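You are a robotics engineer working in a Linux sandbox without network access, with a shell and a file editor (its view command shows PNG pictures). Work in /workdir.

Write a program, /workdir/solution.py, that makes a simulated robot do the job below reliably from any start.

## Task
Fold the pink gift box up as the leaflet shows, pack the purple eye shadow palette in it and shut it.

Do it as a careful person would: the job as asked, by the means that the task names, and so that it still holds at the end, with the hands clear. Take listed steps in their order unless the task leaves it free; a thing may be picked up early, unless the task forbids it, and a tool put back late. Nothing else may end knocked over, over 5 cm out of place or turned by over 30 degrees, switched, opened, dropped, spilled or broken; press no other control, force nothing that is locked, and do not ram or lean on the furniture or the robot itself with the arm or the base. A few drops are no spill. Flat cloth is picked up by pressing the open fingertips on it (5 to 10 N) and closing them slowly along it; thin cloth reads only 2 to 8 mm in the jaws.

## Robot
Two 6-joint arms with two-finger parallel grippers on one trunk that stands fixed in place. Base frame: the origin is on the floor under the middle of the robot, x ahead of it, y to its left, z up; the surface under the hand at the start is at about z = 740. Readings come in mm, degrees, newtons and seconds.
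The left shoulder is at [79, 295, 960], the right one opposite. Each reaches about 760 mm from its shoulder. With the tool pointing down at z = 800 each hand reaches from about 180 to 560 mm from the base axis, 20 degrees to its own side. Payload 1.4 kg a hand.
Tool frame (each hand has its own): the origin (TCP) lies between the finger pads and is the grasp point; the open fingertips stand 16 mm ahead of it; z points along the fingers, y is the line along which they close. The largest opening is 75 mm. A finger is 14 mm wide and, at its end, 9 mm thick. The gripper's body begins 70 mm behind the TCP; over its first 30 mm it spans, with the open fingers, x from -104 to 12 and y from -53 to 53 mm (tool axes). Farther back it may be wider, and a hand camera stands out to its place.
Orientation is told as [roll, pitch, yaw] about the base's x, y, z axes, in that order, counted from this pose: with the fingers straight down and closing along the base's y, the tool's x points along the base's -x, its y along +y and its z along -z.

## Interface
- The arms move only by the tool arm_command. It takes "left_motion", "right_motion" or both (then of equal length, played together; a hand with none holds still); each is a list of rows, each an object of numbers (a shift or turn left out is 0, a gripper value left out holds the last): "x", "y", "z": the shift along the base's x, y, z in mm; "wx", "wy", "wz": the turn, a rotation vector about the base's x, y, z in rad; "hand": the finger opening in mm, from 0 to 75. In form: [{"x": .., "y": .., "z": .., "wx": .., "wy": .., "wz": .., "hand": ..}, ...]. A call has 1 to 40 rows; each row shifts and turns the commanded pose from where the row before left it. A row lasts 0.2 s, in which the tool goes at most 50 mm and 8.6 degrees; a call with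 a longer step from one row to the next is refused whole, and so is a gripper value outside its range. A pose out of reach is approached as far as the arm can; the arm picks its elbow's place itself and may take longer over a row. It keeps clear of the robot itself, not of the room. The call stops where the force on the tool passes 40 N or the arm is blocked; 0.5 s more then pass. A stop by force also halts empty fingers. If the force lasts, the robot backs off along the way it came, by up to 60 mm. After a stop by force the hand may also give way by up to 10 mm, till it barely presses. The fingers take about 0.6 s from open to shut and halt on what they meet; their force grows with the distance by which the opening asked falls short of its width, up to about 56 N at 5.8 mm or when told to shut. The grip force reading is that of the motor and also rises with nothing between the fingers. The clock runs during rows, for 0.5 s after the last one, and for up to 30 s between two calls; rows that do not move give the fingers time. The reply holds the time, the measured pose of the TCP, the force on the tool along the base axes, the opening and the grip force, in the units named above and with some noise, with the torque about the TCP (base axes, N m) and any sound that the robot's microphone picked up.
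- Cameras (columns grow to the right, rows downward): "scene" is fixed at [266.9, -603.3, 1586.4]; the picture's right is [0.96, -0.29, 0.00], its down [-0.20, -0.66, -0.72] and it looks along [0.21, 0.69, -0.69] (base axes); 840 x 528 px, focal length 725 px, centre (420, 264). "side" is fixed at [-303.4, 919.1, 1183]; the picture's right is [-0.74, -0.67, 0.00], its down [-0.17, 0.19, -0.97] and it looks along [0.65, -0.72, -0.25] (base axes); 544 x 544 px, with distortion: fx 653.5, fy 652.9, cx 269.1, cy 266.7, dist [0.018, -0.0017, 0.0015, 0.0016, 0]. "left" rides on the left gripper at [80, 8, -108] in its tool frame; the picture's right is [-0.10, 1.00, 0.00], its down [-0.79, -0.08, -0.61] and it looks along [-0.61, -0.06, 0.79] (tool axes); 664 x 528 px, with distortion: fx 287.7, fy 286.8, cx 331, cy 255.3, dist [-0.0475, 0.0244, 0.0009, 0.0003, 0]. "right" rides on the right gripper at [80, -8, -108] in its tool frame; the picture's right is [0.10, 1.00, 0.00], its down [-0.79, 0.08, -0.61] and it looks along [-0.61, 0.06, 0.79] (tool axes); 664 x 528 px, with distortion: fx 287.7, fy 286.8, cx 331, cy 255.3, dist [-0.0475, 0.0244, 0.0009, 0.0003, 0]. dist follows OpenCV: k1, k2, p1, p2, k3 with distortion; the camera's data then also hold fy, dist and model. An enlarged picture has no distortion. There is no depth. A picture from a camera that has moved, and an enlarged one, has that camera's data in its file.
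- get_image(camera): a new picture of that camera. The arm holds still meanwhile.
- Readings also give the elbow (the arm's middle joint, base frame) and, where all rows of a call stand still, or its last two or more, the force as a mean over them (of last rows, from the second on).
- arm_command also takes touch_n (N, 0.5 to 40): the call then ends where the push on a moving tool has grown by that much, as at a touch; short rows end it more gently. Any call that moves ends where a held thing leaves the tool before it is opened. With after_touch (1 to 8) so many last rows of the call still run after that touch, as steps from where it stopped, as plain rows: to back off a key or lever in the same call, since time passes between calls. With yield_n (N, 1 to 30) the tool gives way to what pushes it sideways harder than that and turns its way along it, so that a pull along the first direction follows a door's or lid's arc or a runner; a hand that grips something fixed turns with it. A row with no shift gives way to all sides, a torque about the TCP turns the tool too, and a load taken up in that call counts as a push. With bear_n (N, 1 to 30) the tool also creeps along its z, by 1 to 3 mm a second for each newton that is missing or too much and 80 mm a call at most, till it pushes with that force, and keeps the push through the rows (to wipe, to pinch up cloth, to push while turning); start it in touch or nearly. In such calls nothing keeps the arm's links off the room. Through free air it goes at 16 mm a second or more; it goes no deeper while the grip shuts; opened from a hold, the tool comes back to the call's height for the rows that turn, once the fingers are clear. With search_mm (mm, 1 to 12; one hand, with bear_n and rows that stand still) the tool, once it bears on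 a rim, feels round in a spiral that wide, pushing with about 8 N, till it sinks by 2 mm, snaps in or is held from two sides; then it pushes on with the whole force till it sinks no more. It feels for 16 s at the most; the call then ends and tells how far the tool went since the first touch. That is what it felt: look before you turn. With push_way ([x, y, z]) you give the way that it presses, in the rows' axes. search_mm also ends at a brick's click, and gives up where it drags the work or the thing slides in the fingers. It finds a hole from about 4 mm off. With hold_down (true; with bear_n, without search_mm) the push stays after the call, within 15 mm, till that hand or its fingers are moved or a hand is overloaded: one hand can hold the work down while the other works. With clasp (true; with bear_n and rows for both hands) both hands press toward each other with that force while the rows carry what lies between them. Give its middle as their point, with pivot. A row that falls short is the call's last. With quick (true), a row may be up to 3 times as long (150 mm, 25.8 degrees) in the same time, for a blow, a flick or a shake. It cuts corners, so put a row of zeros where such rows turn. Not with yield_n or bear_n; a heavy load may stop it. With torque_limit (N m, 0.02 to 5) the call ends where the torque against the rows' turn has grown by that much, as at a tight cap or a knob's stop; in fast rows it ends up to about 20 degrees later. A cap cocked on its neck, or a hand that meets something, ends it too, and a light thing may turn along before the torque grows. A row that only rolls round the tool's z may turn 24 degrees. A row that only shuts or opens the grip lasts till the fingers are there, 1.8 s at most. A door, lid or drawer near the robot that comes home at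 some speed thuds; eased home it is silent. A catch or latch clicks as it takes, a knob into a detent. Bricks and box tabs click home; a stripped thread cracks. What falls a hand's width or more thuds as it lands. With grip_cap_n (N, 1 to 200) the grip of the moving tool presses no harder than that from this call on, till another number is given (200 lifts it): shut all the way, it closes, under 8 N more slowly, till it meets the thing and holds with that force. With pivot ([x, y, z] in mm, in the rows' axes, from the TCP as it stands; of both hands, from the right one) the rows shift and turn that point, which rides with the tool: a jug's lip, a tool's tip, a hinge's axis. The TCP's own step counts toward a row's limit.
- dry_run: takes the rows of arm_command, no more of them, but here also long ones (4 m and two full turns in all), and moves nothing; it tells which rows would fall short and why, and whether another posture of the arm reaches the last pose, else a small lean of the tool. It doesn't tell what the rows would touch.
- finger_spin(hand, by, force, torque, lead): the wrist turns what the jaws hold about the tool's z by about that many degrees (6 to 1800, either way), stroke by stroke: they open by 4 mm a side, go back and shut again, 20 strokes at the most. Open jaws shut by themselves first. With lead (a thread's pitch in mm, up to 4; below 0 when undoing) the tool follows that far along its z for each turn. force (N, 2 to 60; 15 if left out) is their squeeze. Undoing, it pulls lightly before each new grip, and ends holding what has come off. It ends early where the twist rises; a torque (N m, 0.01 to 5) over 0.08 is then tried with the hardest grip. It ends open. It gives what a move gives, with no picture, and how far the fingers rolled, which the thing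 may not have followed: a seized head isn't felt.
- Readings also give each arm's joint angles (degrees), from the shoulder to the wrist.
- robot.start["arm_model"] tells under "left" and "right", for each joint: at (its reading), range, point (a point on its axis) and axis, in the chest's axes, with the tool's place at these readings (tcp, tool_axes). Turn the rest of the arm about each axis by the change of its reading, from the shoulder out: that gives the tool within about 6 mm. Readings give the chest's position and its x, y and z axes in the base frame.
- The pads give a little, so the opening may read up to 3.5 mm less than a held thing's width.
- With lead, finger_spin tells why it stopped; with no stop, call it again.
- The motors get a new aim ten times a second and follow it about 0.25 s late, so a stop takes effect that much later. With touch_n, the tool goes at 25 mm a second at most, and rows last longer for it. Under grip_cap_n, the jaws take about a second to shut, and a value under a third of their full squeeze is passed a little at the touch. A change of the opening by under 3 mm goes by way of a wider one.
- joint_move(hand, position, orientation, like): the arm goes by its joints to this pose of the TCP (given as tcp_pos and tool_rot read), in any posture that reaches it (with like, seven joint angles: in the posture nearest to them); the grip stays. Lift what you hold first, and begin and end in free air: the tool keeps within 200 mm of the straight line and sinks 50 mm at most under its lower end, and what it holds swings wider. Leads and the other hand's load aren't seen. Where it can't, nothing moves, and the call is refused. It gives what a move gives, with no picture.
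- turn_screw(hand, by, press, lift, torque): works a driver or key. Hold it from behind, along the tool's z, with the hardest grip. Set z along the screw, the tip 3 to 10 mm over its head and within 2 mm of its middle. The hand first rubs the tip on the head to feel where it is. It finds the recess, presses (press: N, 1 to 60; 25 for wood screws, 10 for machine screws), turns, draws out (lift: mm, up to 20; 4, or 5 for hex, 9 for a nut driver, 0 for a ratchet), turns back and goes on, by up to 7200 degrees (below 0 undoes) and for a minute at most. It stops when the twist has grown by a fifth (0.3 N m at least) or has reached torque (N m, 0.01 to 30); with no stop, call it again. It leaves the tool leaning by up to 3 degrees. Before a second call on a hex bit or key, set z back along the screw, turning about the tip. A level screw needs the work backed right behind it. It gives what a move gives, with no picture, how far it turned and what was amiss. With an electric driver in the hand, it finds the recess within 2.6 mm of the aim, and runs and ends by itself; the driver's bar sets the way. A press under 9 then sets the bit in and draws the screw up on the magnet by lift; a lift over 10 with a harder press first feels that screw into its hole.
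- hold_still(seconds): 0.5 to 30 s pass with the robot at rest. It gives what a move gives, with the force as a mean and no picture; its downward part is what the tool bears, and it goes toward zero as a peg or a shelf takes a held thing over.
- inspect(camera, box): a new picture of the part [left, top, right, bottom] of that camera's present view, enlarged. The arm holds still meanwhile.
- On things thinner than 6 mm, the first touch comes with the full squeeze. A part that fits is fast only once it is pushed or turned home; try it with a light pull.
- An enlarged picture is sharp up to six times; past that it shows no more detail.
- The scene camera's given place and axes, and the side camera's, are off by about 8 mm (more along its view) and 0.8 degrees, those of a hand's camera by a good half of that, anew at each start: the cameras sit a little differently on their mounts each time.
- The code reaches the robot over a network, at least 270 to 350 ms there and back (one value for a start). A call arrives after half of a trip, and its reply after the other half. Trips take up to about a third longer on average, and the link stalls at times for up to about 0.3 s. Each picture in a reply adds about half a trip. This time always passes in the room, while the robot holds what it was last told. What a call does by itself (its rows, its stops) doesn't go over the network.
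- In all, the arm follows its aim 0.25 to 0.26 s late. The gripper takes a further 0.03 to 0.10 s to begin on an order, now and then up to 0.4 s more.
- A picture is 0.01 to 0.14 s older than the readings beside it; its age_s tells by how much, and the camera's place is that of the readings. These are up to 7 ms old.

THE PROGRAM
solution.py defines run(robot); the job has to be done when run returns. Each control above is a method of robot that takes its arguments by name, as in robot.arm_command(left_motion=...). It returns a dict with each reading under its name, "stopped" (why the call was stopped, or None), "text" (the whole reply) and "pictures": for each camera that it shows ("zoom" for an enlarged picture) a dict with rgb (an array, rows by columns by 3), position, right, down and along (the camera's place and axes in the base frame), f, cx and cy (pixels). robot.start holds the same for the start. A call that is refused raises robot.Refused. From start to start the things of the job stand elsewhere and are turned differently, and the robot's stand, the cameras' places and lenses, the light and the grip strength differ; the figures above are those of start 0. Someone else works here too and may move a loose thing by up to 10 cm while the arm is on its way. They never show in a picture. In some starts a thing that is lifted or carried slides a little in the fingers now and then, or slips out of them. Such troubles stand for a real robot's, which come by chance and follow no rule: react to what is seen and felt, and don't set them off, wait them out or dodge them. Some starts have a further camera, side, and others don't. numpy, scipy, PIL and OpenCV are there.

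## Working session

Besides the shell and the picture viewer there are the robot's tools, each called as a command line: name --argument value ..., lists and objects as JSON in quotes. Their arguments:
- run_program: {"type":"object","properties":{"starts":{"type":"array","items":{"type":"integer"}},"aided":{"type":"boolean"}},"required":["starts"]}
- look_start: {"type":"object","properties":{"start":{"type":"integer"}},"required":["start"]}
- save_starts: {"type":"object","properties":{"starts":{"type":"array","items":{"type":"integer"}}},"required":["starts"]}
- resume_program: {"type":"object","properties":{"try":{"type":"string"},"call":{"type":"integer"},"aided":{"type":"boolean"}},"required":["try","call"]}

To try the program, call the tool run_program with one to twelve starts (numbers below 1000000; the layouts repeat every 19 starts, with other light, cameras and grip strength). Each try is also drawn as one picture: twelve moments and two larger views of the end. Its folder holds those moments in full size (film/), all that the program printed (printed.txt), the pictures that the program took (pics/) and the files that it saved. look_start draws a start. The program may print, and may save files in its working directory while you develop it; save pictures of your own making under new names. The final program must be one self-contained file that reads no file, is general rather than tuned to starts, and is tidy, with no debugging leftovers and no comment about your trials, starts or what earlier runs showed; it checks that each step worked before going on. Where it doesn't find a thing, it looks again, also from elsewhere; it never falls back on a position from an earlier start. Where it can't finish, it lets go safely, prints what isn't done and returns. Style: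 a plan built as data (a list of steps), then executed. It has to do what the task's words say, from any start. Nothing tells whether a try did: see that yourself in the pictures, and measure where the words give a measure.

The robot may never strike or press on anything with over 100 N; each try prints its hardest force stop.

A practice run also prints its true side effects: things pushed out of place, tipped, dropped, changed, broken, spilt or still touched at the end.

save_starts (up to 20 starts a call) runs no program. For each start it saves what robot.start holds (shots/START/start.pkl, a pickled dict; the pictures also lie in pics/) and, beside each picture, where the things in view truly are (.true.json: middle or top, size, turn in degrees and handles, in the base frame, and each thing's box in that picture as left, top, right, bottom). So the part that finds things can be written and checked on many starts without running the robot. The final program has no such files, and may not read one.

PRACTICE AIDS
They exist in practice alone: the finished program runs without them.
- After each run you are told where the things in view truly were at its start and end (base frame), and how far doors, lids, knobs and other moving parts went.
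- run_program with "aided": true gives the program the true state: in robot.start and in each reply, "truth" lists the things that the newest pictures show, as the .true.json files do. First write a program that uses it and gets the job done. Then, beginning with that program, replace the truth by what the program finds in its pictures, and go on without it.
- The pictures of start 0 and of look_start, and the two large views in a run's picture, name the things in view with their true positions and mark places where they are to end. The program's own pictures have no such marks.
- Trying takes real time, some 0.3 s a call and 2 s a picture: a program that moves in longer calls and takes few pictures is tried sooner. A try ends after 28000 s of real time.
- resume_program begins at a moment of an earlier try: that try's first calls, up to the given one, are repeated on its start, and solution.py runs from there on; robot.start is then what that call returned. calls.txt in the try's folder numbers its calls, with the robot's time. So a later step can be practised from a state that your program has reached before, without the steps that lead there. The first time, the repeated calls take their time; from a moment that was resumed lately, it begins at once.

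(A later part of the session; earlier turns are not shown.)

```bash
cd /workdir; ls; wc -l *.py
```

```text
__pycache__
core.py
dev.py
feas.py
lab.py
mont.py
pics
resume.txt
runs
see.py
shots
skills.py
solution.py
start0
vis.py
xlib.py
  279 core.py
   64 dev.py
   23 feas.py
  140 lab.py
   17 mont.py
   48 see.py
  326 skills.py
   20 solution.py
  119 vis.py
   74 xlib.py
 1110 total
```

```bash
cd /workdir; cat core.py
```

```text
import numpy as np, cv2, pickle, time
from scipy.spatial.transform import Rotation

HANDS = ("left", "right")
TABLE = 740.0


def vec(*a):
    return np.array(a, float)


def shift(x=0.0, y=0.0, z=0.0):
    T = np.eye(4)
    T[:3, 3] = x, y, z
    return T


def _turn(i, j, deg):
    T = np.eye(4)
    c, s = np.cos(np.radians(deg)), np.sin(np.radians(deg))
    T[i, i], T[i, j], T[j, i], T[j, j] = c, -s, s, c
    return T


def rx(deg):
    return _turn(1, 2, deg)


def ry(deg):
    return _turn(2, 0, deg)


def rz(deg):
    return _turn(0, 1, deg)


def twist(x):
    """Pose from a shift (mm) and a rotation vector (degrees)."""
    T = shift(*x[:3])
    T[:3, :3] = cv2.Rodrigues(np.radians(np.array(x[3:6], float)))[0]
    return T


def untwist(T):
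    return np.r_[T[:3, 3], np.degrees(Rotation.from_matrix(T[:3, :3]).as_rotvec())]


def inv(T):
    I = np.eye(4)
    I[:3, :3] = T[:3, :3].T
    I[:3, 3] = -T[:3, :3].T @ T[:3, 3]
    return I


def apply(T, P):
    return np.asarray(P, float) @ T[:3, :3].T + T[:3, 3]


def gap(A, B):
    """Shift and turn, in the common outer frame, that lead from pose A to pose B."""
    return np.r_[B[:3, 3] - A[:3, 3], untwist(B @ inv(A))[3:]]


def blend(A, B, u):
    d = gap(A, B) * u
    T = twist(np.r_[0, 0, 0, d[3:]]) @ A
    T[:3, 3] = A[:3, 3] + d[:3]
    return T


DOWN = ry(180)
TIP = shift(z=16)
LINKS = (20.0, 264.0, 252.2, 74.0)
ELBOW_BEND = 13.76
WRIST_TO_TIP = shift(44, 0, 166.3) @ TIP
Q_LOW, Q_HIGH = vec(-148, -88, 18, -88, -88, -118), vec(148, 118, 175, 88, 88, 118)
STIFFNESS = np.radians(vec(80, 80, 80, 10, 10, 10))
STICTION = vec(0.1, 0.3, 0.2, 0.2, 0.15, 0.15)
CAL_MEAN = np.r_[np.zeros(18), 0.05, 0.05, 0.15, 0.5, 0.5, 0.5]
CAL_SPREAD = np.r_[2, 2, 2, 4, 3, 4, 4, 4, 4, .5, .5, .5, 10, 10, 5, 1, 1, .5, .01, .08, .1, .2, .2, .01]


class Arm:
    def __init__(self, hand, start):
        self.hand, self.sign = hand, (-1 if hand == "left" else 1)
        self.root = shift(60, -300 * self.sign, 960)
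        self.cal = CAL_MEAN.copy()
        along, right = vec(-0.609, 0.06 * self.sign, 0.791), vec(0.0975 * self.sign, 0.995, 0)
        along /= np.linalg.norm(along)
        right -= along * (right @ along)
        right /= np.linalg.norm(right)
        self.mount = shift(80, -8 * self.sign, -124)
        self.mount[:3, :3] = np.array([right, np.cross(along, right), along]).T
        self.read(start)
        self.aim_q = self.q.copy()
        self.bias = np.zeros(6)
        self.drag = np.zeros(6)
        self.goal, self.push = self.pose(), np.zeros(6)
        self.opening, self.lost = self.width, False

    def read(self, reply):
        h, j = self.hand, reply[self.hand + "_joint angles"]
        self.q = vec(self.sign * j[0], j[1], j[3], j[4], self.sign * (j[5] - 90), self.sign * j[6])
        r = reply[h + "_tool_rot"]
        q = self.solve(shift(*reply[h + "_tcp_pos"]) @ rz(r[2]) @ ry(r[1]) @ rx(r[0]) @ DOWN @ TIP)
        if q is not None and np.abs(q - self.q).max() < 0.5:
            self.q = (self.q + q) / 2
        self.width = reply[h + "_grip_width"]

    def resync(self):
        self.aim_q, self.drag = self.q.copy(), np.zeros(6)
        self.goal, self.push, self.opening, self.lost = self.pose(), np.zeros(6), -9, True

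    def chain(self, q):
        steps = (rz(q[0]), shift(LINKS[0]) @ ry(q[1]), shift(z=LINKS[1]) @ ry(q[2] - ELBOW_BEND),
                 shift(z=LINKS[2]) @ ry(q[3] + ELBOW_BEND), shift(z=LINKS[3]) @ rx(q[4]), rz(q[5]), WRIST_TO_TIP)
        frames = [self.root]
        for step in steps:
            frames.append(frames[-1] @ step)
        return np.array(frames[1:])

    def solve(self, T):
        w = (inv(self.root) @ T @ inv(WRIST_TO_TIP))[:3, 3]
        heading = np.degrees(np.arctan2(w[1], w[0]))
        M = (rz(-heading) @ T)[:3, :3]
        pitch = np.arctan2(M[0, 2], M[2, 2]) % (2 * np.pi)
        r, z = np.hypot(w[0], w[1]) - LINKS[0] - LINKS[3] * np.sin(pitch), w[2] - LINKS[3] * np.cos(pitch)
        c = (r * r + z * z - LINKS[1] ** 2 - LINKS[2] ** 2) / (2 * LINKS[1] * LINKS[2])
        if abs(c) > 1:
            return None
        elbow = np.arccos(c)
        shoulder = np.arctan2(r, z) - np.arctan2(LINKS[2] * np.sin(elbow), LINKS[1] + LINKS[2] * c)
        q = np.degrees(vec(0, shoulder, elbow, pitch - shoulder - elbow, -np.arcsin(M[1, 2]), np.arctan2(M[1, 0], M[1, 1])))
        return q + vec(heading, 0, ELBOW_BEND, -ELBOW_BEND, 0, 0)

    def levers(self, q):
        """Joint torques (N m) for each newton at the fingertips, and those of the arm's weight."""
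        C = self.chain(q)
        P, axes = C[:, :3, 3], C[np.arange(6), :3, [2, 1, 1, 1, 0, 2]]
        centres = np.array([(P[1] + P[2]) / 2, (P[2] + P[3]) / 2, (P[3] + P[4]) / 2, P[4], P[4] + 70 * axes[5]])
        weights = -9.81 * np.triu(np.ones((6, 6)))[:, 1:] * vec(1.2, 1.0, 0.45, 0.4, 0.6)
        arm = (weights[:, :, None] * (centres[None] - P[:6, None])).sum(1)
        return np.c_[np.cross(axes, P[6] - P[:6]), axes] / 1000, (axes[:, 0] * arm[:, 1] - axes[:, 1] * arm[:, 0]) / 1000

    def _slip(self, cal):
        return self.root @ twist(cal[12:18]) @ inv(self.root)

    def true_pose(self, q, torque, cal=None):
        cal = self.cal if cal is None else cal
        return self._slip(cal) @ self.chain(q + cal[:6] + cal[18:] * torque)[6]

    def pose(self):
        J, weight = self.levers(self.q)
        return self.true_pose(self.q, weight - self.load())

    def load(self):
        """Joint torques with which the arm pushes on things."""
        lag = self.aim_q - self.bias - self.q
        return (lag - np.clip(lag, -STICTION, STICTION)) * STIFFNESS

    def camera(self, cal=None):
        return self.mount @ twist((self.cal if cal is None else cal)[6:12])

    def plan(self, T, push):
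        """Motor angles at which the fingertips truly are at T, and the aim that makes them push so."""
        q = self.solve(inv(self._slip(self.cal)) @ T)
        if q is None:
            return None, None
        J, weight = self.levers(q)
        q = q - self.cal[:6] - self.cal[18:] * (weight - J @ push)
        return q, q + J @ push / STIFFNESS

    def margin(self, T, push=np.zeros(6)):
        q = self.plan(T, push)[1]
        return -99 if q is None else min((q - Q_LOW).min(), (Q_HIGH - q).min())

    def force(self):
        """Push of the fingertips, from how far the joints lag behind their aim."""
        J = self.levers(self.q)[0][:, :3]
        w = 1 / (STICTION * STIFFNESS + 0.03)
        return np.linalg.lstsq(J * w[:, None], (self.aim_q - self.bias - self.q) * STIFFNESS * w, rcond=None)[0]

    def wrench(self):
        return np.linalg.solve(self.levers(self.q)[0], (self.aim_q - self.bias - self.q) * STIFFNESS)


class Trouble(Exception):
    pass


class Way:
    """A way point of the fingertips."""
    def __init__(self, T, push=(0, 0, 0), opening=None, speed=60, at=None, moment=(0, 0, 0), time=0):
        lever = np.zeros(3) if at is None else at - T[:3, 3]
        self.push = np.array(push, float) if len(push) == 6 else np.r_[push, np.cross(lever, push) + moment]
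        self.T, self.opening, self.speed, self.time = T, opening, speed, time


class Body:
    def __init__(self, robot):
        self.robot = robot
        self.arms = {h: Arm(h, robot.start) for h in HANDS}
        self.reply = robot.start
        self.heard = []

    def take(self, reply):
        self.reply = reply
        for arm in self.arms.values():
            arm.read(reply)

    def _track(self, arm, ways):
        out, T, push, opening = [], arm.goal, arm.push, None
        for way in ways:
            d = gap(T, way.T)
            n = int(np.ceil(max(1, np.linalg.norm(d[:3]) / (0.2 * way.speed), np.linalg.norm(d[3:]) / min(7, 0.07 * way.speed),
                                np.linalg.norm((way.push - push)[:3]) / 2.5, way.time / 0.2) - 1e-6))
            for u in np.arange(1, n + 1) / n:
                width = way.opening if opening is None or way.opening is None else opening + u * (way.opening - opening)
                out.append((blend(T, way.T, u), push + u * (way.push - push), width))
            T, push, opening = way.T, way.push, way.opening
        return out

    def _rows(self, arm, track):
        rows, states = [], []
        last_q, aim, drag, opening = arm.plan(arm.goal, arm.push)[0], arm.aim_q, arm.drag, arm.opening
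        for T, push, width in track:
            q, want = arm.plan(T, push)
            if q is None or (want < Q_LOW - 2).any() or (want > Q_HIGH - 1).any():
                raise Trouble("the %s arm cannot reach %s" % (arm.hand, T[:3, 3].round()))
            drag = np.clip(drag + (q - last_q), -STICTION, STICTION)
            want = want + drag + arm.bias
            d = gap(arm.chain(aim)[6] @ inv(TIP), arm.chain(want)[6] @ inv(TIP))
            row = dict(zip(("x", "y", "z", "wx", "wy", "wz"), map(float, np.r_[d[:3], np.radians(d[3:])])))
            if width is not None and (abs(width - opening) >= 3 or (width in (0, 75) and width != opening)):
                row["hand"] = opening = float(np.clip(width, 0, 75))
            rows.append(row)
            states.append((T, push, opening, want, drag))
            last_q, aim = q, want
        return rows, states

    def move(self, cap=None, **ways):
        options = {} if cap is None else {"grip_cap_n": cap}
        tracks = {h: self._track(self.arms[h], w) for h, w in ways.items()}
        n = max(map(len, tracks.values()))
        plans = {h: self._rows(self.arms[h], t + t[-1:] * (n - len(t))) for h, t in tracks.items()}
        for i in range(0, n, 40):
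            self.take(self.robot.arm_command(**{h + "_motion": rows[i:i + 40] for h, (rows, _) in plans.items()}, **options))
            extra = [l[:150] for l in self.reply["text"].split("\n") if l and not l.startswith(("left_", "right_", "chest", "clock")) and "joints allow" not in l and "stops so far" not in l]
            if extra:
                print("   NOTE", self.robot.calls, extra)
            for h, (_, states) in plans.items():
                arm = self.arms[h]
                arm.goal, arm.push, arm.opening, arm.aim_q, arm.drag = states[min(i + 40, n) - 1]
            if self.reply["stopped"] or "short" in self.reply["text"]:
                for h in plans:
                    self.arms[h].resync()
                return False
        return True

    def free(self, cap=None, **ways):
        """A move that ends in free air, where the readings show what the motors aim at."""
        done = self.move(cap, **ways)
        for h in ways:
            arm = self.arms[h]
            if done and arm.lost:
                arm.aim_q, arm.lost = arm.q + arm.drag + arm.bias, False
                arm.goal = arm.pose()
        return done

    def settle(self, hand, within=1.0, tries=3):
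        """In free air: bring the fingertips to their goal in spite of the joints' friction."""
        arm = self.arms[hand]
        for _ in range(tries):
            if np.linalg.norm(gap(arm.pose(), arm.goal)[:3]) < within:
                break
            miss = arm.plan(arm.goal, arm.push)[0] - arm.q
            keep, arm.bias = arm.bias, arm.bias + miss
            self.move(**{hand: [Way(arm.goal, arm.push)]})
            arm.bias = keep
```

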